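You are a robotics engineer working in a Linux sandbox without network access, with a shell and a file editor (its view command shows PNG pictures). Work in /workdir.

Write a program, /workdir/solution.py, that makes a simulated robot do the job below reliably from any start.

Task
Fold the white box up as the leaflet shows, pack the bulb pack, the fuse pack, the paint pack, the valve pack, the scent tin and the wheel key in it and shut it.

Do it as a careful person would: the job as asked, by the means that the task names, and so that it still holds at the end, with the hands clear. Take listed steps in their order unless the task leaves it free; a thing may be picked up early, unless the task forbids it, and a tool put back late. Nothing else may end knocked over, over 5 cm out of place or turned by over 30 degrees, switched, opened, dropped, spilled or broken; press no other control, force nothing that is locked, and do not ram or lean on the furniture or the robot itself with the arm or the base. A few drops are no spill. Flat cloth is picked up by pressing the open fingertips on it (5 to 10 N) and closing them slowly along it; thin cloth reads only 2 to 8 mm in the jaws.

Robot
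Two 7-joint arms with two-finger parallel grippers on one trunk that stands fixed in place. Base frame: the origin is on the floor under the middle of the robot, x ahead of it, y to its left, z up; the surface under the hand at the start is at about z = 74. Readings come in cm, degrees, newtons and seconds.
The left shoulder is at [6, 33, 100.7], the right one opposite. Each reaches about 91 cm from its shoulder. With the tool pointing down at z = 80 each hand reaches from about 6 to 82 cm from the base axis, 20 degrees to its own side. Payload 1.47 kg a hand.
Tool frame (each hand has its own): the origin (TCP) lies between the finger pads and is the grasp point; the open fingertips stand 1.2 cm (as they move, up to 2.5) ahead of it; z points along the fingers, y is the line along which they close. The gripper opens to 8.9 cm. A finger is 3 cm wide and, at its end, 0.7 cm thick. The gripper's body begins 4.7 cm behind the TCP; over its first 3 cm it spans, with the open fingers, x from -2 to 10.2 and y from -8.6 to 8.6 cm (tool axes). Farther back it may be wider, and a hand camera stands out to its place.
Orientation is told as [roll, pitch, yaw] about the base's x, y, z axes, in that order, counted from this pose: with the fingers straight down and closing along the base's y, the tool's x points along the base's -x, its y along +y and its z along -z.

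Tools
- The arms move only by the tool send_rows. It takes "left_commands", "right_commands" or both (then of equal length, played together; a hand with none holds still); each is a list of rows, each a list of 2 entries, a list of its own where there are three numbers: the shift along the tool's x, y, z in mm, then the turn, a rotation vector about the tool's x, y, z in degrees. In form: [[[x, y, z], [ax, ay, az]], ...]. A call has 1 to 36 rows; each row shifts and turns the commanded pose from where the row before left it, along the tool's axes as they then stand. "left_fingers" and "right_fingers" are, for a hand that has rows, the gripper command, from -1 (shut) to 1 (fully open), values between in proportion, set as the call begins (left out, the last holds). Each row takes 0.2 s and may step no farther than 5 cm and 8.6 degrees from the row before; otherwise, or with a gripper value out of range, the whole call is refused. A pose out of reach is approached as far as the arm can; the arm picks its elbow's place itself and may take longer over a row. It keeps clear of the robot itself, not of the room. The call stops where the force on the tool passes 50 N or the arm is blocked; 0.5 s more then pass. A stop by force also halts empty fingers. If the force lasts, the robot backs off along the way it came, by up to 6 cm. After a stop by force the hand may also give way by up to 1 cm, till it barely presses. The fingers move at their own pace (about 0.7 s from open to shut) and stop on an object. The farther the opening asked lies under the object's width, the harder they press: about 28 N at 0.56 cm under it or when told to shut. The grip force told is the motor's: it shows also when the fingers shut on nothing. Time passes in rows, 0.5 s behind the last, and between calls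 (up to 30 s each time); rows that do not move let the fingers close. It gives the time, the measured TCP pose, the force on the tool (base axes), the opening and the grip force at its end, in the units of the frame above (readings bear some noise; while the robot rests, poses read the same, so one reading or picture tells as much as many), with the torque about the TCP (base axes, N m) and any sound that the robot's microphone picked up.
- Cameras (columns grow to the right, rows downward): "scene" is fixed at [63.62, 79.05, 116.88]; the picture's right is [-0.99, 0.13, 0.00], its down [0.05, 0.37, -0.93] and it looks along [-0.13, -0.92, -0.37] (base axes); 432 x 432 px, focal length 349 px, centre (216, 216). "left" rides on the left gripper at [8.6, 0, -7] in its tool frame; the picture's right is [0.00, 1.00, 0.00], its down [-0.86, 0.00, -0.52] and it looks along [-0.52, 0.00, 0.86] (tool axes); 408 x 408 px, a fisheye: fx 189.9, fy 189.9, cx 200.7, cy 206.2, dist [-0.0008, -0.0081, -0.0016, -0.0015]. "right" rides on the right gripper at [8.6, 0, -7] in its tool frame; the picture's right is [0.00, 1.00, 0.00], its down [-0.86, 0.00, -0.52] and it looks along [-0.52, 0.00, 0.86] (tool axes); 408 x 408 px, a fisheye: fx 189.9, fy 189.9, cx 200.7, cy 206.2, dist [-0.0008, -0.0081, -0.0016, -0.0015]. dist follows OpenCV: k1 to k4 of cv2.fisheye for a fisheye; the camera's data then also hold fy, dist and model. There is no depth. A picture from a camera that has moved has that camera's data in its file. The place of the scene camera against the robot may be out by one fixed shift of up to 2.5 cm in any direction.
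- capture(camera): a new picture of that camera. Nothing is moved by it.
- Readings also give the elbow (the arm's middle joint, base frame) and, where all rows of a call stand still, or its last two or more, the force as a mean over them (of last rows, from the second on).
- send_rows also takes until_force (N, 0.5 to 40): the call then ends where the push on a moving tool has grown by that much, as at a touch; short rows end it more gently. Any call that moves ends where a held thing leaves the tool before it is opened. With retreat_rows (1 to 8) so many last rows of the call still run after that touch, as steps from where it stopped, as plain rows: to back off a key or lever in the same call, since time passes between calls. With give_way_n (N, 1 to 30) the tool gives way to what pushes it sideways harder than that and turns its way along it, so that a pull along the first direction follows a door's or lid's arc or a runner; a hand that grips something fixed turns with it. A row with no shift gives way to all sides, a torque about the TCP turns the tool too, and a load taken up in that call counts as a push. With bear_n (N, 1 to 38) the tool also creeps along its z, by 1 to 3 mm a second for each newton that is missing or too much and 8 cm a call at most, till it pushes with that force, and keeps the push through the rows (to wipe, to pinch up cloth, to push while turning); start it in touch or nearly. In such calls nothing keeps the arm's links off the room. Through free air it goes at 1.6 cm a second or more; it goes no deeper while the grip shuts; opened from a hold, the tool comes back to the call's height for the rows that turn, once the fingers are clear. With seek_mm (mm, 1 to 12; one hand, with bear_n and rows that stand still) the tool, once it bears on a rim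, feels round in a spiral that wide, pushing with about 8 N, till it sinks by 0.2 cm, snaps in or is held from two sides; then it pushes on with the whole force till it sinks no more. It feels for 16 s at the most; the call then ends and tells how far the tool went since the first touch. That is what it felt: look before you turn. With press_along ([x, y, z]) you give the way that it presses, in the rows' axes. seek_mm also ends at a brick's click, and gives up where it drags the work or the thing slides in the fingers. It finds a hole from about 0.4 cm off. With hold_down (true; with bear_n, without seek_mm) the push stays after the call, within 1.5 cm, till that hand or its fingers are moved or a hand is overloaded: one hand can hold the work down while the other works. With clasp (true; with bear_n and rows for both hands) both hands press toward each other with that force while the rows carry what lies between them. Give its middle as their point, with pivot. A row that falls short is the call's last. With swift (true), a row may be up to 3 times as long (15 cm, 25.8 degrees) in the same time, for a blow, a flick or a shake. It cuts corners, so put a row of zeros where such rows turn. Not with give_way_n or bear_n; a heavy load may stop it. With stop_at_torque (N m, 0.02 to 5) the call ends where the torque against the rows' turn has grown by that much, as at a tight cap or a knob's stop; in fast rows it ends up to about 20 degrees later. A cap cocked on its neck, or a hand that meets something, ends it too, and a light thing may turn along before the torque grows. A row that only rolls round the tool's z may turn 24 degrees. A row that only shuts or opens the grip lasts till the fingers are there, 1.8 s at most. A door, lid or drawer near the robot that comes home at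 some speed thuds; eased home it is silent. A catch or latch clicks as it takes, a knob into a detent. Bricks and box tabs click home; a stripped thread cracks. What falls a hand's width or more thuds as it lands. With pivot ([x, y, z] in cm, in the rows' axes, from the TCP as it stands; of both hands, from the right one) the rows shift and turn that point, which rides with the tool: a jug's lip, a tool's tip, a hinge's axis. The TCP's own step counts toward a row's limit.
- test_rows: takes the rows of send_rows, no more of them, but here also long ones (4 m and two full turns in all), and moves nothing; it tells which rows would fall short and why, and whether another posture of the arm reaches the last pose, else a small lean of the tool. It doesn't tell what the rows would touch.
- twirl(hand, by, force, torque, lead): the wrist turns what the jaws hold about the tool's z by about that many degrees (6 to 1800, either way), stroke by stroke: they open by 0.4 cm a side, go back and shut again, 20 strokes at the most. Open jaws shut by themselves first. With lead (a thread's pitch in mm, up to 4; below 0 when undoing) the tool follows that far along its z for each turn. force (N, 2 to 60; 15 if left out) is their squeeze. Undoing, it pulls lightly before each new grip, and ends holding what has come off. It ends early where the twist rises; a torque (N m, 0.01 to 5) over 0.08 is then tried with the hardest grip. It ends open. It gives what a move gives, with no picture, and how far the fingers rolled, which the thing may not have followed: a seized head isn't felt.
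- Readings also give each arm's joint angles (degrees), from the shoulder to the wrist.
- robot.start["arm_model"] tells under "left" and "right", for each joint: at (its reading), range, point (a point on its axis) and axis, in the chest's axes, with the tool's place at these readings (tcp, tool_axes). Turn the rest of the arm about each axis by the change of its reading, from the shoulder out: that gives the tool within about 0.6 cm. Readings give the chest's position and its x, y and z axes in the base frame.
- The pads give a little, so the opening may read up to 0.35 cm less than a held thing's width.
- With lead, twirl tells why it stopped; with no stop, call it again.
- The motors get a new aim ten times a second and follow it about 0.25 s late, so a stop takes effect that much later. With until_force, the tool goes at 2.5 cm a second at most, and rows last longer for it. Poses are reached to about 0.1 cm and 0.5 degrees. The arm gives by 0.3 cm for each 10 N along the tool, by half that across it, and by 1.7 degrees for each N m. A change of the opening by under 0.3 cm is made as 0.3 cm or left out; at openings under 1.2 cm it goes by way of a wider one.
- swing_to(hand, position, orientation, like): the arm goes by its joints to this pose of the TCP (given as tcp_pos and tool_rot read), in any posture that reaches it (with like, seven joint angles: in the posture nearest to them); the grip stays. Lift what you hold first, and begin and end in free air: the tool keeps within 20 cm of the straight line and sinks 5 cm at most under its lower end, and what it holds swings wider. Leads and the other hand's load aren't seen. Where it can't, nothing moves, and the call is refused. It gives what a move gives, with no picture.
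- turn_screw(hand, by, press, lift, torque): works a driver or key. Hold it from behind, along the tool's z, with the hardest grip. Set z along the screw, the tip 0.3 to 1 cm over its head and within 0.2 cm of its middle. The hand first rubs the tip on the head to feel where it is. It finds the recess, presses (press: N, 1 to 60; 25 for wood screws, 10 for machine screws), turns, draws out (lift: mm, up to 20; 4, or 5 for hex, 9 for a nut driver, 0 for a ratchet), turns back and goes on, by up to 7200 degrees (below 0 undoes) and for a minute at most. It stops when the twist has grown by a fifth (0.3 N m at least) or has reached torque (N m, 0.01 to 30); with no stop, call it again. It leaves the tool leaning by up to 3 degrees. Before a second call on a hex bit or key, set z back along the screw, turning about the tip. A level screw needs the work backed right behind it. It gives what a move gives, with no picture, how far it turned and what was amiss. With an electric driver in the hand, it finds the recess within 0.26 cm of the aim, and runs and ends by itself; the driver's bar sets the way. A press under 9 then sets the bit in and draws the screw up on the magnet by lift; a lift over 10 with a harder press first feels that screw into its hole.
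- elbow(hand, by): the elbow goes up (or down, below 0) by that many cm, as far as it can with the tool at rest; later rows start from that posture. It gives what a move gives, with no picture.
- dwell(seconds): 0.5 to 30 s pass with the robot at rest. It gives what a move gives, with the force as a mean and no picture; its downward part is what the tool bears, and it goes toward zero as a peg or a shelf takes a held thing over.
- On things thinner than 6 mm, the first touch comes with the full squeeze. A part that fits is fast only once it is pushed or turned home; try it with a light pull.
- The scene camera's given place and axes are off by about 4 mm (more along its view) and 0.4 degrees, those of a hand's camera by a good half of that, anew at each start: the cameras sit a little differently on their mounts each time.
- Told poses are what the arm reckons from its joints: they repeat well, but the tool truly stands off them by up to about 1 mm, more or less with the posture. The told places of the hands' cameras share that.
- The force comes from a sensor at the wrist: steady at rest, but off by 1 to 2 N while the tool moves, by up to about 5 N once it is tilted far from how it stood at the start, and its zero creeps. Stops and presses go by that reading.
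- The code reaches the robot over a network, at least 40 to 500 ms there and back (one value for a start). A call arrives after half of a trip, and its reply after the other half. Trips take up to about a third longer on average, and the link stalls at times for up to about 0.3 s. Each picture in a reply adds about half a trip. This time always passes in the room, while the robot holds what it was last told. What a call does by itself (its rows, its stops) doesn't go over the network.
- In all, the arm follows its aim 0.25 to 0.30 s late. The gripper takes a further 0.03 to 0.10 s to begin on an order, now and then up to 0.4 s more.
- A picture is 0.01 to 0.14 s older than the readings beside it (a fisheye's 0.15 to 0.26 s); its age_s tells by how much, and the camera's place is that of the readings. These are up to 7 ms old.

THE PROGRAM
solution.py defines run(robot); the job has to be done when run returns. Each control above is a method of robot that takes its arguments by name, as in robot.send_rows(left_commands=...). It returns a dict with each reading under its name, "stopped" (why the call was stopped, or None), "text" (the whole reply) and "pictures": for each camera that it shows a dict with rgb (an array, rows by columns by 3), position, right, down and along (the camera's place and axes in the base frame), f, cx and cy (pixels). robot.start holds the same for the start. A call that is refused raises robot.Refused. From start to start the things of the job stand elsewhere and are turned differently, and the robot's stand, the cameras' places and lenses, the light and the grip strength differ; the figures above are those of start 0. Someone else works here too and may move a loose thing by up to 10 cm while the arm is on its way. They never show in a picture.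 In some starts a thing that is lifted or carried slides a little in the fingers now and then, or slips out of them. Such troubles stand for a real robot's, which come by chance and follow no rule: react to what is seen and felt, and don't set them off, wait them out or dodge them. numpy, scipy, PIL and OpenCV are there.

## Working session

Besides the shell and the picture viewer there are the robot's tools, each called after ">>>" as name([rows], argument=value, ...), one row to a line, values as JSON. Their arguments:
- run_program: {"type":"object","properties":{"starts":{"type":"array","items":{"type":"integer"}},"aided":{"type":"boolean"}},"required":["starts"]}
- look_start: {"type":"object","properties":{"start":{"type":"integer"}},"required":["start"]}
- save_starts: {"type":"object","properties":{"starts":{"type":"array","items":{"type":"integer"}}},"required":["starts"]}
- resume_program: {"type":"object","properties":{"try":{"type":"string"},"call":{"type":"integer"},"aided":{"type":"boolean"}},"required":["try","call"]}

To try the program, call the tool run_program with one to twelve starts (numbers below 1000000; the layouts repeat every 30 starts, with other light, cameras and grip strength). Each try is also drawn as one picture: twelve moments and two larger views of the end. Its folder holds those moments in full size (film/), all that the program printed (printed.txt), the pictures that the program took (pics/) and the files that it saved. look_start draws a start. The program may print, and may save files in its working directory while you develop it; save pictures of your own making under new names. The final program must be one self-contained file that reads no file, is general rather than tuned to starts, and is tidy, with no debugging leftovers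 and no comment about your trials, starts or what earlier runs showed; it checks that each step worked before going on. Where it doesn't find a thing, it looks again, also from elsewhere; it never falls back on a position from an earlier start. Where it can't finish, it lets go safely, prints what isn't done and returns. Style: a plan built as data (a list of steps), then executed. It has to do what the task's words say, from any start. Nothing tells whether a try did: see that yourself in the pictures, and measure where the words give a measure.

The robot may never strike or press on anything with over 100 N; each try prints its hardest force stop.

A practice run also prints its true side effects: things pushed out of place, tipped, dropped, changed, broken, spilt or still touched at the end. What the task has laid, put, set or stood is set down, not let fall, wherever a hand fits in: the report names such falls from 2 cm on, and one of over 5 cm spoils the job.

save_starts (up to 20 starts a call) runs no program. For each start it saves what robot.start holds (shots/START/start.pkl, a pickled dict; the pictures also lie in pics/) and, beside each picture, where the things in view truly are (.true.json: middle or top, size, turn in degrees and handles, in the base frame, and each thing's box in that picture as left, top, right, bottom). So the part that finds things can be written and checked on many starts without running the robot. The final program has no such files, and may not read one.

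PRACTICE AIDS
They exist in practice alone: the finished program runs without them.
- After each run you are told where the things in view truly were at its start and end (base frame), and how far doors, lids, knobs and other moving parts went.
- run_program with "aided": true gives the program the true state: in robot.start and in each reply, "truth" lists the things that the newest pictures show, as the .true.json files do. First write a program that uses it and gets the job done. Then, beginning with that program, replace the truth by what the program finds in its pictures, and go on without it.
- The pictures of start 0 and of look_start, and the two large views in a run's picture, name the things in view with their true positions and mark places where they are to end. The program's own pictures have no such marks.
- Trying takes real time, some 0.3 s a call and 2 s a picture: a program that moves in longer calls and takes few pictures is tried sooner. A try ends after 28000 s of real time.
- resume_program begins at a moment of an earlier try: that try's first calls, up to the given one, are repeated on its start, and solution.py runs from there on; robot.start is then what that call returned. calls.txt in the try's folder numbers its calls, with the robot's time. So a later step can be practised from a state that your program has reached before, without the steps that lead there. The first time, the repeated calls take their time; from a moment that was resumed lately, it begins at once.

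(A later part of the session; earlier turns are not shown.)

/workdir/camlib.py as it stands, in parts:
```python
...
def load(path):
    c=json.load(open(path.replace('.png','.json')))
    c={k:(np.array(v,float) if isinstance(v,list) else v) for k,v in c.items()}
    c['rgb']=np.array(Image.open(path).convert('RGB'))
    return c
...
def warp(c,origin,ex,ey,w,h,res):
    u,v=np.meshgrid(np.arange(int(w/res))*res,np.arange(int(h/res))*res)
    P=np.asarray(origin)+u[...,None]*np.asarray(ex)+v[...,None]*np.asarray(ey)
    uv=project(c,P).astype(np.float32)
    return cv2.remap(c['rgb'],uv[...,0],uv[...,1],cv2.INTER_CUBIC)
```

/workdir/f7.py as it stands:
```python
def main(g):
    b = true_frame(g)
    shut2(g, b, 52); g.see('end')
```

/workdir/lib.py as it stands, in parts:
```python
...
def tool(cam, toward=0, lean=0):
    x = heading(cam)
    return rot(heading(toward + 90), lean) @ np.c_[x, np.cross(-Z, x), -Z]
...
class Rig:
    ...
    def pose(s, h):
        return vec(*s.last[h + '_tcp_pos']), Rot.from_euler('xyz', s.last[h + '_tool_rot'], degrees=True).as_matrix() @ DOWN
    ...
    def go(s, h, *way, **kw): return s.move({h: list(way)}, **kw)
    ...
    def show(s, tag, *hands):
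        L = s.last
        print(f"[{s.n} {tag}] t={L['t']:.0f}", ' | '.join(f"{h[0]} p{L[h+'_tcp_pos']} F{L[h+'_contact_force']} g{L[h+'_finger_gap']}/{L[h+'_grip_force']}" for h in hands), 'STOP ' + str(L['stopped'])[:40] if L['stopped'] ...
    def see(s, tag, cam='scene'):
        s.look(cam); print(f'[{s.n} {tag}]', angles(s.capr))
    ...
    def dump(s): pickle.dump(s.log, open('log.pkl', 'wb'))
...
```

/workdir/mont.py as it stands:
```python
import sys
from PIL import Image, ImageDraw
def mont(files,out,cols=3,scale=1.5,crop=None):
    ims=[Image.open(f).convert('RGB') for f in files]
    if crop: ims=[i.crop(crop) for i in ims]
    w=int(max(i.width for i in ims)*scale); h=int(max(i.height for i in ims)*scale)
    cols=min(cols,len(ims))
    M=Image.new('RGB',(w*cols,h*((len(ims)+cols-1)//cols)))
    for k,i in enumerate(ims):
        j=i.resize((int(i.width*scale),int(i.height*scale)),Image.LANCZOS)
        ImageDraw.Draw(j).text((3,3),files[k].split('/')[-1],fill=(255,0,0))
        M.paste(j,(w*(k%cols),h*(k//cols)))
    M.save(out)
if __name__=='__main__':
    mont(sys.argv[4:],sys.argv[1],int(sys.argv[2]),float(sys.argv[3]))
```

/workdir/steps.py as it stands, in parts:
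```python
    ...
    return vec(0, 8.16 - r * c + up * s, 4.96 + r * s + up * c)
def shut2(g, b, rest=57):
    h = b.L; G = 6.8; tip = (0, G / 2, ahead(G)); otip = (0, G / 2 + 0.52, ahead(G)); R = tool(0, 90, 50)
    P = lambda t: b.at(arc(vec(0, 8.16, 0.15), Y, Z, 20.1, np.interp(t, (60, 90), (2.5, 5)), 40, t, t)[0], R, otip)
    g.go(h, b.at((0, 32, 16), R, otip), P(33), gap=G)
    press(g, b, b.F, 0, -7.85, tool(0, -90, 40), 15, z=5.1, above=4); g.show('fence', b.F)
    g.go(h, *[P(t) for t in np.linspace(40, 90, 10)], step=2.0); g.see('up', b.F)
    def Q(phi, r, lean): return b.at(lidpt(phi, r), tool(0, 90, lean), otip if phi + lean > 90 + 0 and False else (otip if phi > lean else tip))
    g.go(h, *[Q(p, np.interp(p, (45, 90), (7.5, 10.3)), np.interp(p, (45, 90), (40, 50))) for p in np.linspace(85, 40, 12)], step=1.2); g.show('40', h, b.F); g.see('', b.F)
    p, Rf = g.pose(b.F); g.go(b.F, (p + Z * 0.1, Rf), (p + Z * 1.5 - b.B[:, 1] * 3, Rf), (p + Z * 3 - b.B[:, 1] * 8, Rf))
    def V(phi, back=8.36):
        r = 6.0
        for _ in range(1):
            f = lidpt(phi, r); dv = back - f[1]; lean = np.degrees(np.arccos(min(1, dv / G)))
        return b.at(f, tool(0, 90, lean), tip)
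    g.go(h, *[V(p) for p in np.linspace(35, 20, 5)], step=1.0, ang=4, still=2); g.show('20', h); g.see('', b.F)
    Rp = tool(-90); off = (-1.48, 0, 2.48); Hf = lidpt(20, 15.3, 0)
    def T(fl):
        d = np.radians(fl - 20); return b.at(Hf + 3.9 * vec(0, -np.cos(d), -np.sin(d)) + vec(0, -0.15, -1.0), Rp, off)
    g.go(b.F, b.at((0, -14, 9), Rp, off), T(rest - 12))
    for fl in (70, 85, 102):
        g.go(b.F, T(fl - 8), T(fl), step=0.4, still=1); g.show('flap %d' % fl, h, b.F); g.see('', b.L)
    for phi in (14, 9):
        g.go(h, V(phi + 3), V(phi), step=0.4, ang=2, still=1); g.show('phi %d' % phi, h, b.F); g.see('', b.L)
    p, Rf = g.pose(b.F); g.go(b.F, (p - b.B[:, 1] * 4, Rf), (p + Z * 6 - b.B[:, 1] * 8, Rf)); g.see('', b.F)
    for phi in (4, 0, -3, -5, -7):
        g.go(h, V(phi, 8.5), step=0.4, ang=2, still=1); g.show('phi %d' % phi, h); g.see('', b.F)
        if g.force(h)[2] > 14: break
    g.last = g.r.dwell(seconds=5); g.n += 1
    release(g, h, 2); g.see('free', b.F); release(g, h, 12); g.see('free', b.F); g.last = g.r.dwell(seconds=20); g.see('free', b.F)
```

>>> resume_program(try="042_start28", call=291, aided=true)

```text
start 28: the program ran to its end; ended at 639 s after 43 calls; force stops 0; side effects: ws kit flap is still touched; picture: runs/043_start28/film.png
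truly, at the start (base frame, cm): white box middle [57.4, -12.4, 74.1], turned 5.0 degrees; bulb pack middle [68.1, -48.5, 75.7], turned -125.0 degrees; white box inside top [57.4, -12.2, 74.3], turned 5.0 degrees; fuse pack middle [79.0, -26.8, 75.0], turned -150.0 degrees; paint pack middle [61.0, -44.0, 75.3], turned 77.0 degrees; valve pack middle [66.8, 36.3, 75.1], turned 30.0 degrees; scent tin middle [54.1, 28.3, 75.3], turned -149.0 degrees; wheel key middle [69.3, 25.7, 75.8], turned 4.0 degrees; white box left front ear middle [45.8, -24.2, 74.1], turned to -0.0 degrees (shut 90.0, open 0.0); white box front wall middle [58.3, -23.0, 74.1], turned to -0.0 degrees (shut 90.0, open 0.0); white box left side middle [44.8, -13.5, 74.1], turned to 0.0 degrees (shut 90.0, open 0.0); white box wall top middle [58.5, -25.7, 74.1], turned to -0.0 degrees (shut 90.0, open 0.0); white box inner wall middle [58.8, -28.4, 74.1], turned to -0.0 degrees (shut 90.0, open 0.0); white box left lid wing middle [44.0, 7.4, 74.1], turned to 0.0 degrees (shut 90.0, open 0.0); white box lid flap middle [54.7, 17.7, 74.1], turned to 0.0 degrees (shut 90.0, open 0.0); white box lid middle [55.5, 8.1, 74.1], turned to 0.0 degrees (shut 90.0, open 0.0)
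truly, at the end (base frame, cm): white box middle [51.5, -23.5, 74.1], turned 1.0 degrees; bulb pack middle [68.1, -48.5, 75.7], turned -125.0 degrees; white box inside top [51.5, -23.4, 74.3], turned 1.0 degrees; fuse pack middle [79.0, -26.8, 75.0], turned -150.0 degrees; paint pack middle [61.0, -44.0, 75.3], turned 77.0 degrees; valve pack middle [66.8, 36.3, 75.1], turned 30.0 degrees; scent tin middle [54.1, 28.3, 75.3], turned -149.0 degrees; wheel key middle [69.3, 25.7, 75.8], turned 4.0 degrees; white box lid flap middle [51.3, -8.0, 93.8], turned to 51.6 degrees (shut 90.0, open 0.0); white box lid middle [51.3, -9.6, 85.0], turned to 21.3 degrees (shut 90.0, open 0.0); white box wall top middle [51.6, -31.4, 79.0], turned to 88.5 degrees (shut 90.0, open 0.0); white box inner wall middle [51.6, -31.0, 76.6], turned to 90.6 degrees (shut 90.0, open 0.0); white box front wall middle [51.6, -31.7, 76.6], turned to 89.4 degrees (shut 90.0, open 0.0); white box right lid wing middle [60.9, -11.1, 85.9], turned to 94.3 degrees (shut 90.0, open 0.0); white box left lid wing middle [41.6, -11.3, 85.9], turned to 89.5 degrees (shut 90.0, open 0.0); white box right side middle [61.7, -23.4, 76.6], turned to 89.1 degrees (shut 90.0, open 0.0)
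truly, parts that move: white box left front ear turns from 90 (shut) to 0 (open) degrees: -0 at the start, -0 to -0 on the way, -0 at the end; white box front wall turns from 90 (shut) to 0 (open) degrees: -0 at the start, -0 to 89.5 on the way, 89.4 at the end; white box left side turns from 90 (shut) to 0 (open) degrees: 0 at the start, 0 to 89.2 on the way, 89.1 at the end; white box wall top turns from 90 (shut) to 0 (open) degrees: -0 at the start, -0 to 89.7 on the way, 88.5 at the end; white box inner wall turns from 90 (shut) to 0 (open) degrees: -0 at the start, -0 to 90.8 on the way, 90.6 at the end; white box left lid wing turns from 90 (shut) to 0 (open) degrees: 0 at the start, 0 to 89.5 on the way, 89.5 at the end; white box lid flap turns from 90 (shut) to 0 (open) degrees: 0 at the start, 0 to 97.5 on the way, 51.6 at the end; white box lid turns from 90 (shut) to 0 (open) degrees: 0 at the start, -0.3 to 47.8 on the way, 21.3 at the end
 20] t=588 l p[51.54, -2.42, 80.97] F[-0.2, 0.2, -0.1] g6.8/0.1 
[12 ] box[51.6, -22.1, 74.2] y0.0 t0 IW=91 WT=88 FW=89 LW=90 RFE=90 RW=94 RS=89 LID=21 BW=49
[14 flap 70] t=594 l p[51.54, -2.42, 80.97] F[-0.3, 0.2, 0.3] g6.8/0.1 | r p[51.66, -19.43, 82.69] F[0.2, -0.5, 0.1] g0.0/16.3 
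[15 ] box[51.6, -22.2, 74.2] y0.0 t0 IW=91 WT=88 FW=89 LBE=86 RBE=86 LS=89 RS=89 LID=21 BW=49
[16 flap 85] t=596 l p[51.54, -2.42, 80.97] F[-0.4, 0.1, 0.1] g6.8/0.0 | r p[51.65, -18.53, 82.14] F[0.0, -0.5, -0.1] g0.0/16.7 
[17 ] box[51.6, -22.2, 74.2] y0.0 t0 IW=91 WT=88 LBE=86 RBE=86 RW=94 LS=89 RS=89 LID=21 BW=49
[18 flap 102] t=598 l p[51.54, -2.42, 80.97] F[-0.4, 0.3, 0.1] g6.8/0.1 | r p[51.68, -17.41, 81.82] F[0.1, -0.7, 0.0] g0.0/16.2 
[19 ] box[51.6, -22.2, 74.1] y0.0 t0 WT=88 LBE=86 LW=90 RBE=86 RW=94 LS=89 RS=89 LID=21 BW=49
[20 phi 14] t=599 l p[51.6, -2.57, 80.68] F[-0.5, 0.0, 0.2] g6.8/0.0 | r p[51.68, -17.42, 81.82] F[0.0, -0.5, -0.1] g0.0/15.8 
[21 ] box[51.6, -22.3, 74.1] y0.0 t0 WT=88 LBE=86 LW=90 RBE=86 RW=94 LS=89 RS=89 LID=21 BW=50
[22 phi 9] t=601 l p[51.6, -2.71, 80.27] F[-0.3, 0.3, 0.3] g6.8/0.0 | r p[51.68, -17.42, 81.82] F[0.1, -0.5, 0.0] g0.0/16.1 
[23 ] box[51.6, -22.5, 74.2] y0.0 t0 WT=88 LBE=86 LW=90 RBE=86 RW=94 LS=89 RS=89 LID=21 BW=50
[25 ] box[51.6, -22.6, 74.2] y1.0 t0 IW=91 WT=88 FW=89 LW=90 RBE=86 RW=94 LID=21 BW=50
[26 phi 4] t=604 l p[51.56, -2.84, 80.02] F[-0.3, 0.3, 0.0] g6.8/0.0 
[27 ] box[51.5, -23.0, 74.2] y1.0 t0 IW=91 WT=88 FW=89 LW=90 RBE=86 RW=94 LID=21 BW=50
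[28 phi 0] t=605 l p[51.57, -2.82, 79.65] F[-0.3, 0.2, 0.5] g6.8/0.1 
[29 ] box[51.5, -23.1, 74.1] y1.0 t0 IW=91 WT=88 FW=89 LW=90 RBE=86 RW=94 LID=21 BW=50
[30 phi -3] t=606 l p[51.56, -2.83, 79.34] F[-0.4, 0.6, 0.0] g6.8/0.1 
[31 ] box[51.5, -23.1, 74.2] y1.0 t0 IW=91 WT=88 FW=89 LW=90 RBE=86 RW=94 LID=21 BW=50
[32 phi -5] t=608 l p[51.57, -2.83, 79.13] F[-0.5, 0.0, 0.0] g6.8/0.1 
[33 ] box[51.5, -23.1, 74.2] y1.0 t0 IW=91 WT=88 FW=89 LW=90 RBE=86 RW=94 LID=21 BW=49
[34 phi -7] t=609 l p[51.58, -2.81, 78.95] F[-0.5, 0.3, 0.1] g6.8/0.1 
[35 ] box[51.5, -23.1, 74.2] y1.0 t0 IW=91 WT=88 FW=89 LW=90 RBE=86 RW=94 LID=21 BW=49
[38 free] box[51.5, -23.2, 74.1] y1.0 t0 IW=91 WT=88 FW=89 LW=90 RW=94 FL=52 LID=21 BW=50
[40 free] box[51.5, -23.5, 74.1] y1.0 t0 IW=91 WT=88 FW=89 LW=90 RW=94 RS=89 FL=52 LID=21
[41 free] box[51.5, -23.5, 74.1] y1.0 t0 IW=91 WT=88 FW=89 LW=90 RW=94 RS=89 FL=52 LID=21
[42 end] box[51.5, -23.5, 74.1] y1.0 t0 IW=91 WT=88 FW=89 LW=90 RW=94 RS=89 FL=52 LID=21
```

```bash
cd /workdir; python - <<'EOF'
s=open('steps.py').read()
i=s.rindex('def shut2')
t=s[i:]
t=t.replace("tool(0, -90, 40), 15","tool(0, -90, 48), 15")
old="""    p, Rf = g.pose(b.F); g.go(b.F, (p + Z * 0.1, Rf), (p + Z * 1.5 - b.B[:, 1] * 3, Rf), (p + Z * 3 - b.B[:, 1] * 8, Rf))
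"""
t=t.replace(old,"",1)
t=t.replace("""g.show('20', h); g.see('', b.F)
""","""g.show('20', h); g.see('', b.F)
    p, Rf = g.pose(b.F); g.go(b.F, (p + Z * 0.1, Rf), (p + Z * 0.5, Rf), step=0.2); g.go(b.F, (p + Z * 0.8 - b.B[:, 1] * 3, Rf), (p + Z * 3 - b.B[:, 1] * 8, Rf)); g.see('', b.F)
""")
open('steps.py','w').write(s[:i]+t)
EOF
cat lib.py steps.py f7.py > solution.py
```

```text
(no output)
```

>>> resume_program(try="042_start28", call=291, aided=true)

```text
start 28: the program ran to its end; ended at 641 s after 45 calls; force stops 0; side effects: none; picture: runs/044_start28/film.png
truly, at the start (base frame, cm): white box middle [57.4, -12.4, 74.1], turned 5.0 degrees; bulb pack middle [68.1, -48.5, 75.7], turned -125.0 degrees; white box inside top [57.4, -12.2, 74.3], turned 5.0 degrees; fuse pack middle [79.0, -26.8, 75.0], turned -150.0 degrees; paint pack middle [61.0, -44.0, 75.3], turned 77.0 degrees; valve pack middle [66.8, 36.3, 75.1], turned 30.0 degrees; scent tin middle [54.1, 28.3, 75.3], turned -149.0 degrees; wheel key middle [69.3, 25.7, 75.8], turned 4.0 degrees; white box left front ear middle [45.8, -24.2, 74.1], turned to -0.0 degrees (shut 90.0, open 0.0); white box front wall middle [58.3, -23.0, 74.1], turned to -0.0 degrees (shut 90.0, open 0.0); white box left side middle [44.8, -13.5, 74.1], turned to 0.0 degrees (shut 90.0, open 0.0); white box wall top middle [58.5, -25.7, 74.1], turned to -0.0 degrees (shut 90.0, open 0.0); white box inner wall middle [58.8, -28.4, 74.1], turned to -0.0 degrees (shut 90.0, open 0.0); white box left lid wing middle [44.0, 7.4, 74.1], turned to 0.0 degrees (shut 90.0, open 0.0); white box lid flap middle [54.7, 17.7, 74.1], turned to 0.0 degrees (shut 90.0, open 0.0); white box lid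 middle [55.5, 8.1, 74.1], turned to 0.0 degrees (shut 90.0, open 0.0)
truly, at the end (base frame, cm): bulb pack middle [68.1, -48.5, 75.7], turned -125.0 degrees; fuse pack middle [79.0, -26.8, 75.0], turned -150.0 degrees; paint pack middle [61.0, -44.0, 75.3], turned 77.0 degrees; valve pack middle [66.8, 36.3, 75.1], turned 30.0 degrees; scent tin middle [54.1, 28.3, 75.3], turned -149.0 degrees; wheel key middle [69.3, 25.7, 75.8], turned 4.0 degrees; white box wall top middle [51.7, -17.1, 79.0], turned to 88.5 degrees (shut 90.0, open 0.0); white box front wall middle [51.7, -17.4, 76.6], turned to 89.4 degrees (shut 90.0, open 0.0); white box inner wall middle [51.7, -16.7, 76.6], turned to 90.6 degrees (shut 90.0, open 0.0); white box lid flap middle [51.7, -16.2, 76.9], turned to 86.6 degrees (shut 90.0, open 0.0); white box lid middle [51.7, -8.5, 78.9], turned to 93.0 degrees (shut 90.0, open 0.0); white box right lid wing middle [61.3, -8.8, 77.0], turned to 93.1 degrees (shut 90.0, open 0.0); white box left lid wing middle [42.0, -8.8, 77.0], turned to 88.8 degrees (shut 90.0, open 0.0); white box left side middle [41.5, -9.2, 76.6], turned to 89.3 degrees (shut 90.0, open 0.0); white box right side middle [61.9, -9.2, 76.6], turned to 89.3 degrees (shut 90.0, open 0.0); white box back wall middle [51.7, -0.9, 76.6], turned to 87.4 degrees (shut 90.0, open 0.0)
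truly, parts that move: white box left front ear turns from 90 (shut) to 0 (open) degrees: -0 at the start, -0 to -0 on the way, -0 at the end; white box front wall turns from 90 (shut) to 0 (open) degrees: -0 at the start, -0 to 89.4 on the way, 89.4 at the end; white box left side turns from 90 (shut) to 0 (open) degrees: 0 at the start, 0 to 89.3 on the way, 89.3 at the end; white box wall top turns from 90 (shut) to 0 (open) degrees: -0 at the start, -0 to 88.5 on the way, 88.5 at the end; white box inner wall turns from 90 (shut) to 0 (open) degrees: -0 at the start, -0 to 90.6 on the way, 90.6 at the end; white box left lid wing turns from 90 (shut) to 0 (open) degrees: 0 at the start, 0 to 89.5 on the way, 88.8 at the end; white box lid flap turns from 90 (shut) to 0 (open) degrees: 0 at the start, 0 to 97.1 on the way, 86.6 at the end; white box lid turns from 90 (shut) to 0 (open) degrees: 0 at the start, 0 to 93 on the way, 93 at the end
WT=88 FW=89 LBE=90 LW=90 RBE=90 RW=94 LS=89 FL=52 LID=48 BW=90
[10 20] t=585 l p[51.59, -2.32, 81.12] F[-0.4, 0.0, 2.4] g6.84/0.8 
[11 ] box[51.6, -9.0, 74.1] y0.0 t0 WT=88 FW=89 LW=90 RBE=90 RW=94 LS=89 RS=89 FL=52 LID=66 BW=90
[14 ] box[51.6, -9.1, 74.1] y0.0 t0 WT=88 FW=89 LBE=90 LW=90 RBE=90 RW=94 LS=89 RS=89 FL=51 LID=67 BW=90
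[16 flap 70] t=596 l p[51.6, -2.29, 81.1] F[-0.1, 1.7, 2.2] g6.84/0.4 | r p[51.65, -19.37, 82.65] F[-0.1, -2.1, 0.0] g0.0/14.2 
[17 ] box[51.7, -9.1, 74.1] y0.0 t0 WT=88 FW=89 LBE=90 LW=90 RBE=90 RW=94 LS=89 FL=71 LID=67 BW=90
[18 flap 85] t=598 l p[51.6, -2.3, 81.12] F[-0.4, 1.9, 2.4] g6.84/0.5 | r p[51.67, -18.49, 82.11] F[-0.3, -3.0, 0.0] g0.0/14.2 
[19 ] box[51.7, -9.1, 74.1] y0.0 t0 WT=88 FW=89 LBE=90 LW=90 RBE=90 RW=94 LS=89 FL=85 LID=67 BW=90
[20 flap 102] t=600 l p[51.61, -2.37, 81.16] F[-0.6, 1.9, 3.2] g6.88/0.5 | r p[51.67, -17.41, 81.76] F[0.2, -3.2, 0.0] g0.0/13.5 
[21 ] box[51.7, -9.0, 74.1] y0.0 t0 WT=88 FW=89 LBE=89 LW=90 RBE=89 RW=94 FL=96 LID=71 BW=86
[22 phi 14] t=601 l p[51.62, -2.54, 80.99] F[-0.8, 2.7, 6.0] g6.99/2.7 | r p[51.63, -17.43, 81.71] F[0.0, -3.2, -0.1] g0.0/14.4 
[23 ] box[51.7, -9.0, 74.1] y0.0 t0 WT=88 FW=89 LBE=89 LW=90 RBE=89 RW=94 FL=96 LID=75 BW=85
[24 phi 9] t=602 l p[51.63, -2.65, 80.64] F[-0.8, 1.8, 5.4] g6.95/2.3 | r p[51.64, -17.41, 81.71] F[0.0, -3.3, -0.1] g0.0/13.5 
[25 ] box[51.7, -9.0, 74.1] y0.0 t0 WT=88 FW=89 LBE=89 RBE=89 RW=94 FL=97 LID=79 BW=86
[27 ] WT=88 FW=89 LW=90 RBE=89 RW=94 LS=89 RS=89 FL=91 LID=80 BW=86
[28 phi 4] t=606 l p[51.62, -2.79, 80.5] F[-1.0, 1.3, 3.9] g6.88/1.5 
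[29 ] WT=88 FW=89 LW=89 RBE=89 RW=94 LS=89 RS=89 FL=92 LID=83 BW=86
[30 phi 0] t=607 l p[51.62, -2.89, 80.19] F[-0.4, -0.3, 3.7] g6.88/1.6 
[31 ] WT=88 FW=89 LW=89 RBE=89 RW=93 LS=89 RS=89 FL=91 LID=86 BW=87
[32 phi -3] t=608 l p[51.61, -2.88, 79.86] F[0.1, -1.0, 4.0] g6.88/2.2 
[33 ] WT=88 FW=89 LW=89 RBE=89 RW=93 LS=89 RS=89 FL=90 LID=89 BW=87
[34 phi -5] t=610 l p[51.58, -2.83, 79.57] F[-0.1, -0.8, 2.9] g6.88/1.7 
[35 ] WT=88 FW=89 LW=89 RBE=89 RW=93 LS=89 RS=89 FL=88 LID=92 BW=87
[36 phi -7] t=611 l p[51.6, -2.83, 79.46] F[-1.3, 0.4, 4.1] g6.88/1.5 
[37 ] WT=88 FW=89 LW=89 RBE=89 RW=93 LS=89 RS=89 FL=87 LID=93 BW=87
[40 free] WT=88 FW=89 LW=89 RBE=89 RW=93 LS=89 RS=89 FL=87 LID=93 BW=87
[42 free] WT=88 FW=89 LW=89 RBE=89 RW=93 LS=89 RS=89 FL=87 LID=93 BW=87
[43 free] WT=88 FW=89 LW=89 RBE=89 RW=93 LS=89 RS=89 FL=87 LID=93 BW=87
[44 end] IW=91 WT=88 FW=89 LW=89 RW=93 LS=89 RS=89 FL=87 LID=93 BW=87
```

View /workdir/runs/044_start28/film.png

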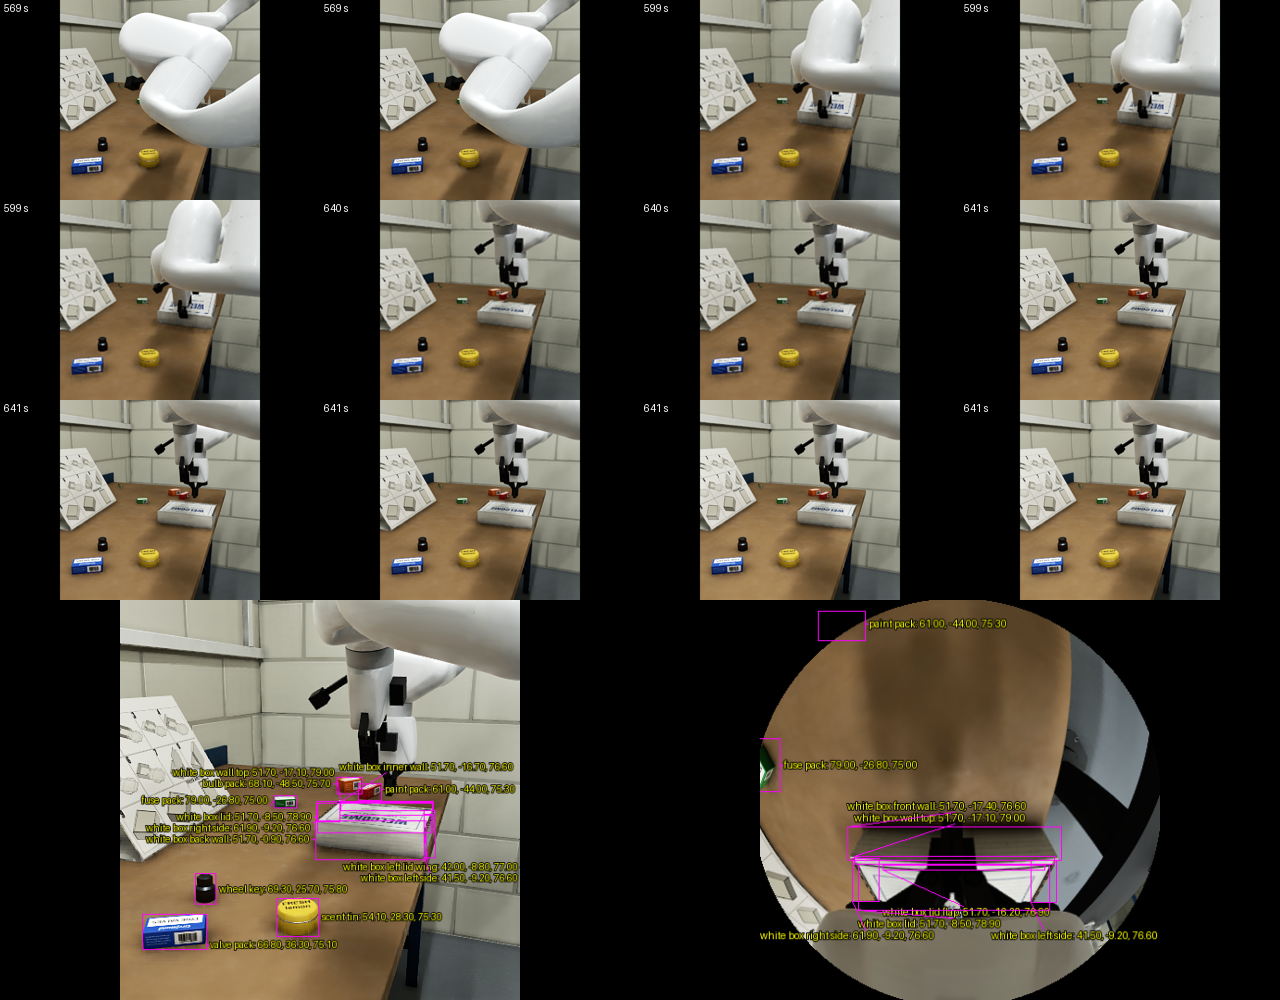

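```bash
cd /workdir; cat camlib.py; python mont.py tmp/m.png 6 0.6 $(for s in 0 1 2 3 5 7 9 13 14 17 21 26; do echo shots/$s/pics/000_left.png shots/$s/pics/000_scene.png; done)
python - <<'EOF'
import json,glob,pickle,collections
S=collections.defaultdict(set)
for s in range(30):
    for f in glob.glob(f'shots/{s}/pics/*.true.json'):
        d=json.load(open(f))
        for t in (d if isinstance(d,list) else d.get('things',d)):
            if 'size' in t: S[t['name']].add(tuple(t['size']))
for k,v in S.items(): print(k,list(v)[:4],len(v))
print(open('shots/3/pics/000_left.true.json').read()[:900])
print(open('shots/3/pics/000_left.json').read()[:900])
EOF
```

```text
import numpy as np, cv2, json
from PIL import Image
def load(path):
    c=json.load(open(path.replace('.png','.json')))
    c={k:(np.array(v,float) if isinstance(v,list) else v) for k,v in c.items()}
    c['rgb']=np.array(Image.open(path).convert('RGB'))
    return c
def axes(c): return np.array([c['right'],c['down'],c['along']],float)
def project(c,P):
    q=(np.asarray(P,float)-c['position'])@axes(c).T
    if 'dist' in c:
        r=np.hypot(q[...,0],q[...,1])+1e-12; th=np.arctan2(r,q[...,2]); k=c['dist']; t2=th*th
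        d=th*(1+t2*(k[0]+t2*(k[1]+t2*(k[2]+t2*k[3]))))
        return np.stack([c['cx']+c['f']*d*q[...,0]/r,c['cy']+c['fy']*d*q[...,1]/r],-1)
    return np.stack([c['cx']+c['f']*q[...,0]/q[...,2],c['cy']+c['f']*q[...,1]/q[...,2]],-1)
def rays(c,uv):
    uv=np.asarray(uv,float)
    x=(uv[...,0]-c['cx'])/c['f']; y=(uv[...,1]-c['cy'])/c.get('fy',c['f'])
    if 'dist' in c:
        d=np.hypot(x,y)+1e-12; th=d.copy(); k=c['dist']
        for _ in range(8):
            t2=th*th; th=d/(1+t2*(k[0]+t2*(k[1]+t2*(k[2]+t2*k[3]))))
        q=np.stack([np.sin(th)*x/d,np.sin(th)*y/d,np.cos(th)],-1)
    else:
        q=np.stack([x,y,np.ones_like(x)],-1); q/=np.linalg.norm(q,axis=-1,keepdims=True)
    return q@axes(c)
def onplane(c,uv,z):
    d=rays(c,uv); t=(z-c['position'][2])/d[...,2]
    return c['position']+d*t[...,None]
def warp(c,origin,ex,ey,w,h,res):
    u,v=np.meshgrid(np.arange(int(w/res))*res,np.arange(int(h/res))*res)
    P=np.asarray(origin)+u[...,None]*np.asarray(ex)+v[...,None]*np.asarray(ey)
    uv=project(c,P).astype(np.float32)
    return cv2.remap(c['rgb'],uv[...,0],uv[...,1],cv2.INTER_CUBIC)
white box [(20.3, 16.3, 0.3)] 1
bulb pack [(6.2, 3.8, 3.4)] 1
white box inside [(17.6, 12.6)] 1
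fuse pack [(5.2, 4.0, 2.0)] 1
paint pack [(8.4, 2.7, 2.7)] 1
valve pack [(7.0, 3.6, 2.2)] 1
scent tin [(5.2, 5.2, 2.7)] 1
wheel key [(2.8, 2.8, 3.6)] 1
{"time_s": 0.0, "things": [{"name": "white box", "centre": [64.6, -5.6, 74.1], "size": [20.3, 16.3, 0.3], "yaw": 15.0, "tilt": 0, "foot_top_z": [74.0, 74.3], "box": [65, 201, 145, 270]}, {"name": "bulb pack", "centre": [55.4, -37.5, 75.7], "size": [6.2, 3.8, 3.4], "yaw": 102.0, "tilt": 0, "foot_top_z": [74.0, 77.4], "box": [10, 204, 28, 223]}, {"name": "white box inside", "top": [64.6, -5.4, 74.3], "size": [17.6, 12.6], "yaw": 15.0}, {"name": "fuse pack", "centre": [68.3, -33.9, 75.0], "size": [5.2, 4.0, 2.0], "yaw": -54.0, "tilt": 0, "foot_top_z": [74.0, 76.0], "box": [33, 234, 49, 253]}, {"name": "paint pack", "centre": [84.5, -22.2, 75.3], "size": [8.4, 2.7, 2.7], "yaw": 15.0, "tilt": 0, "foot_top_z": [74.0, 76.7], "box": [70, 269, 93, 290]}, {"name": "valve pack", "centre": [72.8, 37.0, 75.1], "size": [7.0, 3.6, 2.2], "yaw": 16.0, "tilt": 0, "foot_top_z": [74.0, 76.2], "box": [250, 2
{"position": [32.72, 20.77, 108.71], "right": [-0.0005, 1.0, 0.0018], "down": [0.8567, -0.0005, 0.5157], "along": [0.5157, 0.0018, -0.8567], "f": 189.9, "cx": 200.7, "cy": 206.2, "fy": 189.9, "dist": [-0.0008, -0.0081, -0.0016, -0.0015], "model": "fisheye", "age_s": 0.189}
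```

View /workdir/tmp/m.png

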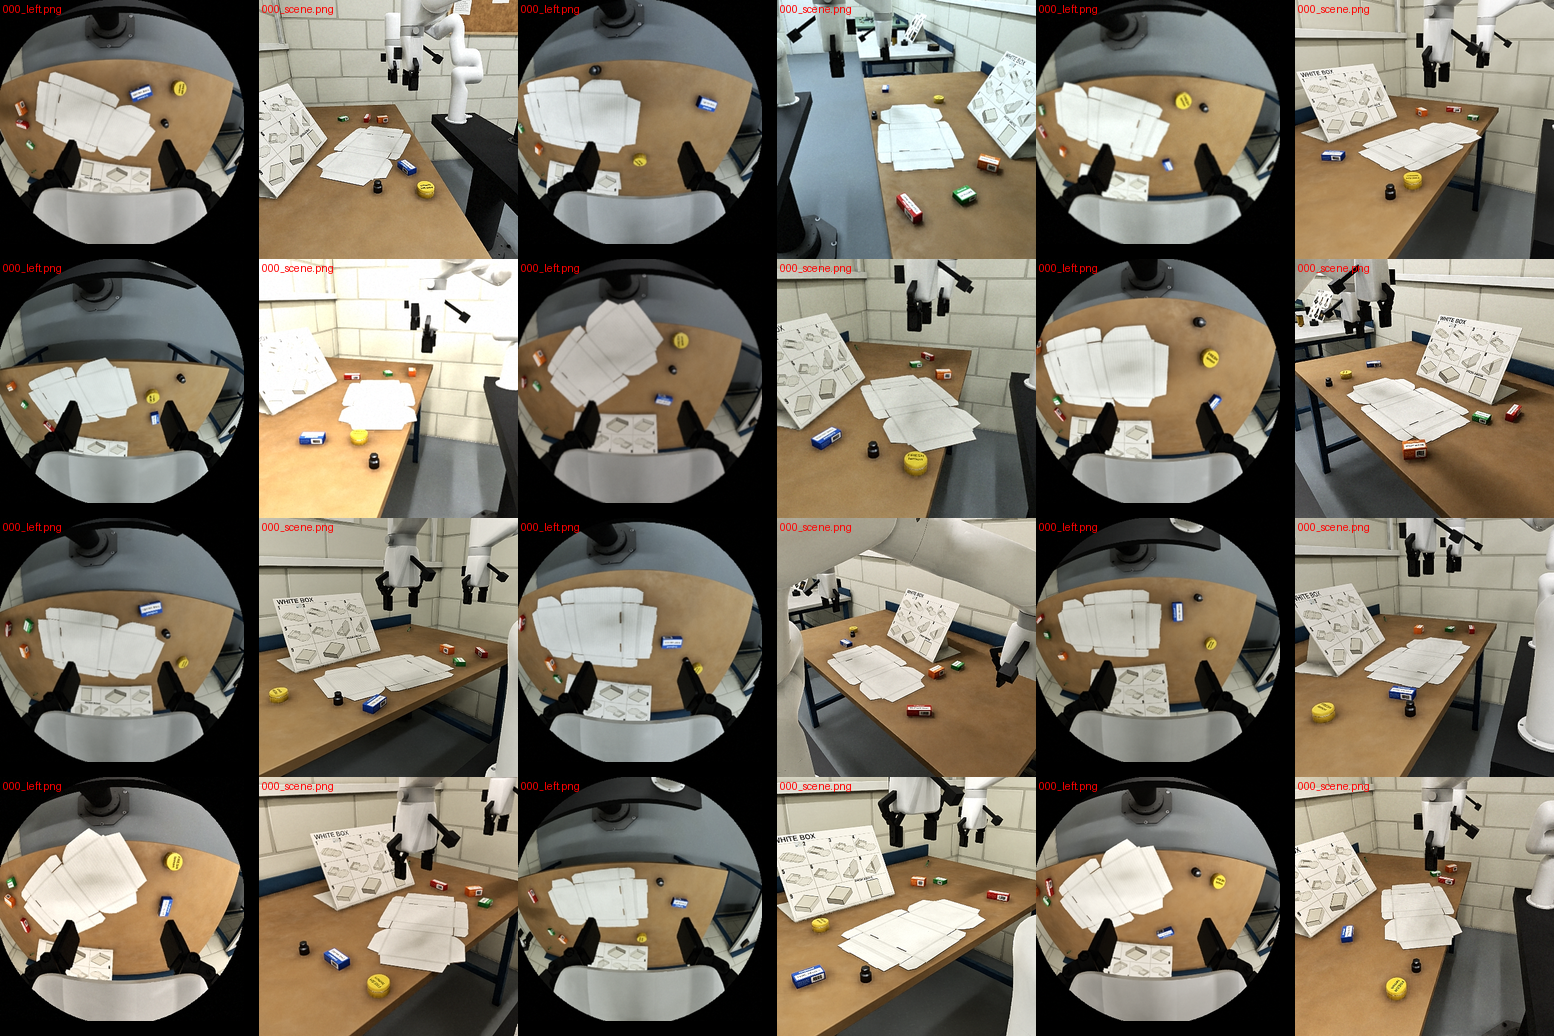

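```bash
cd /workdir; ls runs/028_start28/pics | grep png | tr '\n' ' '; echo; ls runs/037_start28/pics | grep png | tr '\n' ' '; echo;  ls runs/044_start28/pics | grep png | tr '\n' ' '; ls runs/042_start28/pics | grep png | tr '\n' ' '; ls start0/pics
```

```text
121_right.png 126_right.png 130_right.png 143_left.png 146_left.png 155_left.png 158_left.png 167_left.png 171_left.png 174_left.png 176_left.png 178_left.png 180_left.png 182_left.png 184_left.png 187_left.png 189_left.png 191_left.png 193_left.png 195_left.png 198_left.png 199_right.png 
240_left.png 255_left.png 273_left.png 291_left.png 299_right.png 303_right.png 305_scene.png 
348_right.png 355_right.png 357_right.png 359_right.png 362_right.png 365_left.png 367_left.png 370_left.png 372_left.png 374_left.png 376_right.png 378_right.png 380_right.png 382_right.png 384_right.png 386_right.png 389_right.png 391_right.png 394_right.png 395_scene.png 293_left.png 303_right.png 307_right.png 317_right.png 319_right.png 321_right.png 325_right.png 328_right.png 330_right.png 332_right.png 334_right.png 337_right.png 346_right.png 353_right.png 355_right.png 358_scene.png 000_left.json
000_left.png
000_right.json
000_right.png
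000_scene.json
000_scene.png
```

```bash
cd /workdir; python mont.py tmp/m.png 4 1.0 runs/028_start28/pics/{121_right,126_right,130_right,199_right}.png runs/037_start28/pics/{240_left,273_left}.png runs/042_start28/pics/{346_right,337_right}.png
```

```text
(no output)
```

View /workdir/tmp/m.png

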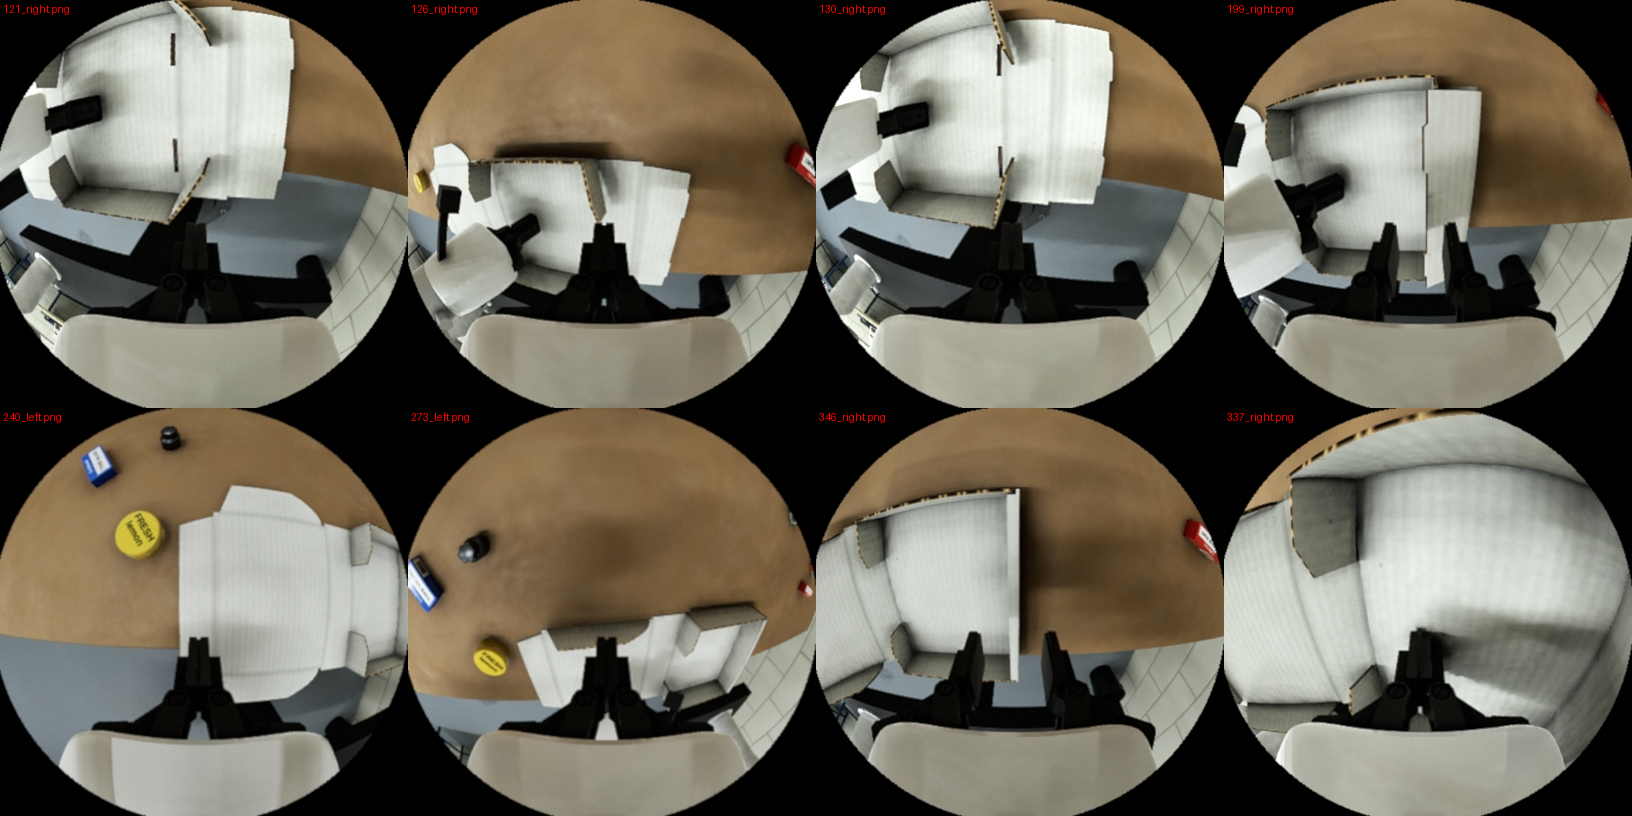

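```bash
cd /workdir; cat > layouts.py <<'EOF'
import json,glob,pickle,numpy as np
from camlib import *
L={}
for s in range(30):
    T={}
    for f in glob.glob(f'shots/{s}/pics/*.true.json'):
        for t in json.load(open(f))['things']: T[t['name']]=t
    c=load(f'shots/{s}/pics/000_left.png')
    im=warp(c,(15,-20,74),(1,0,0),(0,1,0),50,70,0.25).astype(float)
    ch=(im[...,0]-im[...,2])/(im[...,0]+im[...,2]+20)
    p=(ch>0.2).mean(0); e=15+0.25*np.argmax(p>0.15)
    L[s]=(e,T)
if __name__=='__main__':
  pickle.dump(L,open('layouts.pkl','wb'))
  for s,(e,T) in L.items():
    b=T['white box']; o=f"{s:2d} e{e:.1f} box{b['centre'][0]:.0f},{b['centre'][1]:.0f},{b['yaw']:.0f} "
    for n in ('bulb pack','fuse pack','paint pack','valve pack','scent tin','wheel key'):
        if n not in T: o+=' '+n[0]+':--'; continue
        x,y,_=T[n]['centre']; d=np.hypot(x-6,abs(y)-33)
        o+=f" {n[0]}:{x-e:.0f},{y:.0f}"+(f"(R{d:.0f})" if d>68 else '')
    print(o)
EOF
python layouts.py; python - <<'EOF'
import pickle
d=pickle.load(open('/workdir/shots/0/start.pkl','rb'))
print(d.keys()); print(d['arm_model']['left'])
EOF
```

```text
 0 e36.0 box57,-9,-25  b:14,-36 f:37,-42 p:23,-40 v:11,16 s:8,30 w:22,27
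 1 e46.2 box63,-15,-6  b:35,-36(R75) f:22,-47 p:6,-49 v:11,39 s:35,18(R77) w:2,6
 2 e41.0 box61,14,160  b:35,-25(R71) f:8,-29 p:22,-39 v:40,36(R75) s:8,38 w:10,46
 3 e44.8 box65,-6,15  b:11,-38 f:24,-34 p:40,-22(R79) v:28,37 s:15,33 w:7,44
 4 e36.2 box56,-18,2  b:29,-46 f:18,-50 p:4,-52 v:38,22(R69) s:18,24 w:34,36
 5 e36.5 box54,-9,37  b:8,-30 f:24,-42 p:21,-55 v:30,24 s:5,27 w:16,26
 6 e41.0 box61,3,-23  b:28,-33 f:9,-24 p:13,-40 v:24,52 s:30,37 w:8,44
 7 e36.5 box57,-21,0  b:6,-41 f:34,-41 p:45,-46(R76) v:33,29 s:15,23 w:6,19
 8 e45.2 box58,-2,2  b:20,-37 f:34,-39(R74) p:30,-28(R69) v:37,44(R77) s:14,41 w:8,46
 9 e41.0 box61,9,-11  b:22,-23 f:10,-14 p:10,-32 v:5,34 s:28,53 w:14,41
10 e36.2 box56,-15,-23  b:34,-35 f:15,-42 p:33,-43 v:17,29 s:26,37 w:33,36
11 e40.8 box60,-1,6  b:11,-27 f:22,-30 p:19,-40 v:40,16(R77) s:15,44 w:22,33
12 e36.0 box55,-20,-1  b:33,-48 f:4,-36 p:14,-50 v:21,33 s:12,26 w:37,26
13 e36.5 box56,11,176  b:35,-19 f:47,-21(R78) p:12,-31 v:22,36 s:36,50(R68) w:31,44
14 e31.2 box50,5,178  b:35,-34 f:21,-43 p:10,-45 v:12,30 s:26,46 w:6,37
15 e40.5 box64,3,179  b:42,-29(R77) f:10,-32 p:19,-37 v:23,41 s:32,28 w:14,28
16 e41.0 box59,-13,12  b:22,-35 f:33,-45(R69) p:16,-44 v:46,27(R82) s:8,30 w:9,23
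17 e35.8 box57,-9,31  b:18,-38 f:10,-32 p:34,-35 v:21,30 s:5,30 w:31,34
18 e35.8 box54,-3,14  b:39,-48(R70) f:31,-37 p:20,-44 v:30,33 s:11,43 w:31,25
19 e31.2 box46,3,25  b:23,-31 f:32,-30 p:13,-29 v:46,49(R73) s:13,53 w:12,40
20 e34.8 box55,12,166  b:40,-26(R69) f:23,-32 p:36,-14 v:20,46 s:37,44 w:35,34
21 e40.2 box58,8,-177  b:47,-30(R82) f:42,-39(R77) p:13,-40 v:17,40 s:40,24(R74) w:8,31
22 e40.8 box61,-3,-5  b:9,-36 f:6,-24 p:17,-27 v:43,47(R79) s:18,45 w:6,29
23 e41.2 box64,-20,-2  b:18,-59 f:7,-43 p:5,-32 v:12,27 s:24,20 w:31,25
24 e41.2 box58,-1,-5  b:23,-37 f:38,-32(R73) p:6,-33 v:8,40 s:27,36 w:32,53(R70)
25 e31.0 box47,-14,-12  b:33,-32 f:23,-50 p:16,-41 v:20,29 s:34,34 w:8,29
26 e40.2 box60,-19,25  b:11,-60 f:18,-52 p:10,-43 v:35,12(R72) s:10,30 w:7,21
27 e40.2 box63,-11,-6  b:24,-43 f:11,-34 p:12,-44 v:16,38 s:16,27 w:7,20
28 e40.8 box57,-12,5  b:27,-48 f:38,-27(R73) p:20,-44 v:26,36 s:13,28 w:29,26
29 e35.2 box56,-16,24  b:33,-38 f:16,-40 p:10,-49 v:26,20 s:15,41 w:8,25
dict_keys(['stopped', 'text', 't', 'left_tcp_pos', 'left_tool_rot', 'left_contact_force', 'left_torque', 'left_finger_gap', 'left_grip_force', 'left_joint angles', 'left_elbow', 'right_tcp_pos', 'right_tool_rot', 'right_contact_force', 'right_torque', 'right_finger_gap', 'right_grip_force', 'right_joint angles', 'right_elbow', 'chest position', 'chest axes', 'pictures', 'arm_model'])
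{'at': [28.75, -3.49, 2.56, 109.13, 0.14, 74.29, -148.79], 'range': [[-175.0, 175.0], [-116.0, 118.0], [-175.0, 175.0], [-3.0, 181.0], [-175.0, 175.0], [-95.0, 178.0], [-175.0, 175.0]], 'point': [[6.0, 33.0, 0.0], [6.0, 33.0, 0.0], [4.44, 33.86, 29.25], [8.91, 31.13, 29.57], [38.88, 12.91, 27.79], [38.88, 12.91, 27.79], [45.39, 8.97, 18.1]], 'axis': [[0.0, 0.0, -1.0], [0.481, 0.8767, 0.0], [0.0534, -0.0293, -0.9981], [0.5197, 0.8544, 0.0027], [-0.8231, 0.4998, 0.2696], [0.5191, 0.8547, 0.0004], [-0.0012, 0.0002, 1.0]], 'slides': [False, False, False, False, False, False, False], 'tcp': [45.4, 8.96, 3.12], 'tool_axes': [[-1.0, 0.0011, -0.0012], [0.0011, 1.0, -0.0002], [0.0012, -0.0002, -1.0]]}
```

```bash
cd /workdir; cat > tmp/avg.py <<'EOF'
import sys; sys.path.insert(0,'.')
import pickle,numpy as np,cv2
from camlib import *
L=pickle.load(open('layouts.pkl','rb')); acc=[]
res=0.04
for s,(e,T) in L.items():
    b=T['white box']; y=np.radians(b['yaw']); ex=np.array([np.cos(y),np.sin(y),0]); ey=np.array([-np.sin(y),np.cos(y),0])
    for cam in ('left','right'):
        c=load(f'shots/{s}/pics/000_{cam}.png')
        rgb=c['rgb'].astype(np.float32); rgb[215:]=np.nan; yy,xx=np.mgrid[:408,:408]; rgb[np.hypot(xx-c['cx'],yy-c['cy'])>185]=np.nan; c['rgb']=rgb
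        o=np.array([*b['centre'][:2],74.3])-21*ey-17*ex
        im=warp(c,o,ey,ex,56,34,res); w=np.nanmedian(im[300:550,400:650],axis=(0,1))
        if np.all(np.isfinite(w)): acc.append((im/w).astype(np.float16))
m=np.nanmedian(np.array(acc),0).astype(np.float32); m=(m+m[::-1])/2
im=np.clip(np.nan_to_num(m)*210,0,255).astype(np.uint8)[:450,:,::-1].copy()
for v in range(-20,36,2):
    x=int((v+21)/res); cv2.line(im,(x,0),(x,8),(0,0,255),1); cv2.putText(im,str(v),(x-8,22),0,0.35,(0,0,255))
    for u in range(0,17,2): cv2.circle(im,(x,int((17-u)/res)),1,(255,0,0),-1)
cv2.imwrite('tmp/m.png',im)
c=(m[...,2]>0.68).astype(np.uint8)
cs=max(cv2.findContours(c,cv2.RETR_EXTERNAL,cv2.CHAIN_APPROX_NONE)[0],key=len); p=cv2.approxPolyDP(cs,3,True)[:,0]*res
print([(round(17-y,2),round(x-21,2)) for x,y in p.tolist() if y<17])
EOF
python tmp/avg.py 2>/dev/null
```

```text
[(9.16, -18.24), (8.08, -18.24), (7.24, -18.56), (4.16, -18.6), (3.6, -18.32), (0.08, -18.28), (7.76, 32.24), (8.24, 31.8), (9.04, 28.92), (9.84, 27.72), (10.36, 27.32), (13.4, 26.12), (13.68, 25.72), (13.64, 18.0), (12.04, 15.16), (10.56, 13.8), (9.92, 13.68), (9.84, 13.36), (10.04, 12.76), (10.32, 12.8), (10.44, 12.48), (10.56, 13.24), (10.84, 13.36), (13.68, 13.28), (14.16, 12.68), (14.8, 11.24), (14.8, 8.08), (15.0, 7.12), (15.04, -2.08), (14.84, -11.32), (14.52, -12.48), (14.0, -13.48), (13.72, -13.68), (11.28, -13.76), (10.68, -13.52), (10.48, -13.08), (10.0, -13.24), (9.64, -17.72)]
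```

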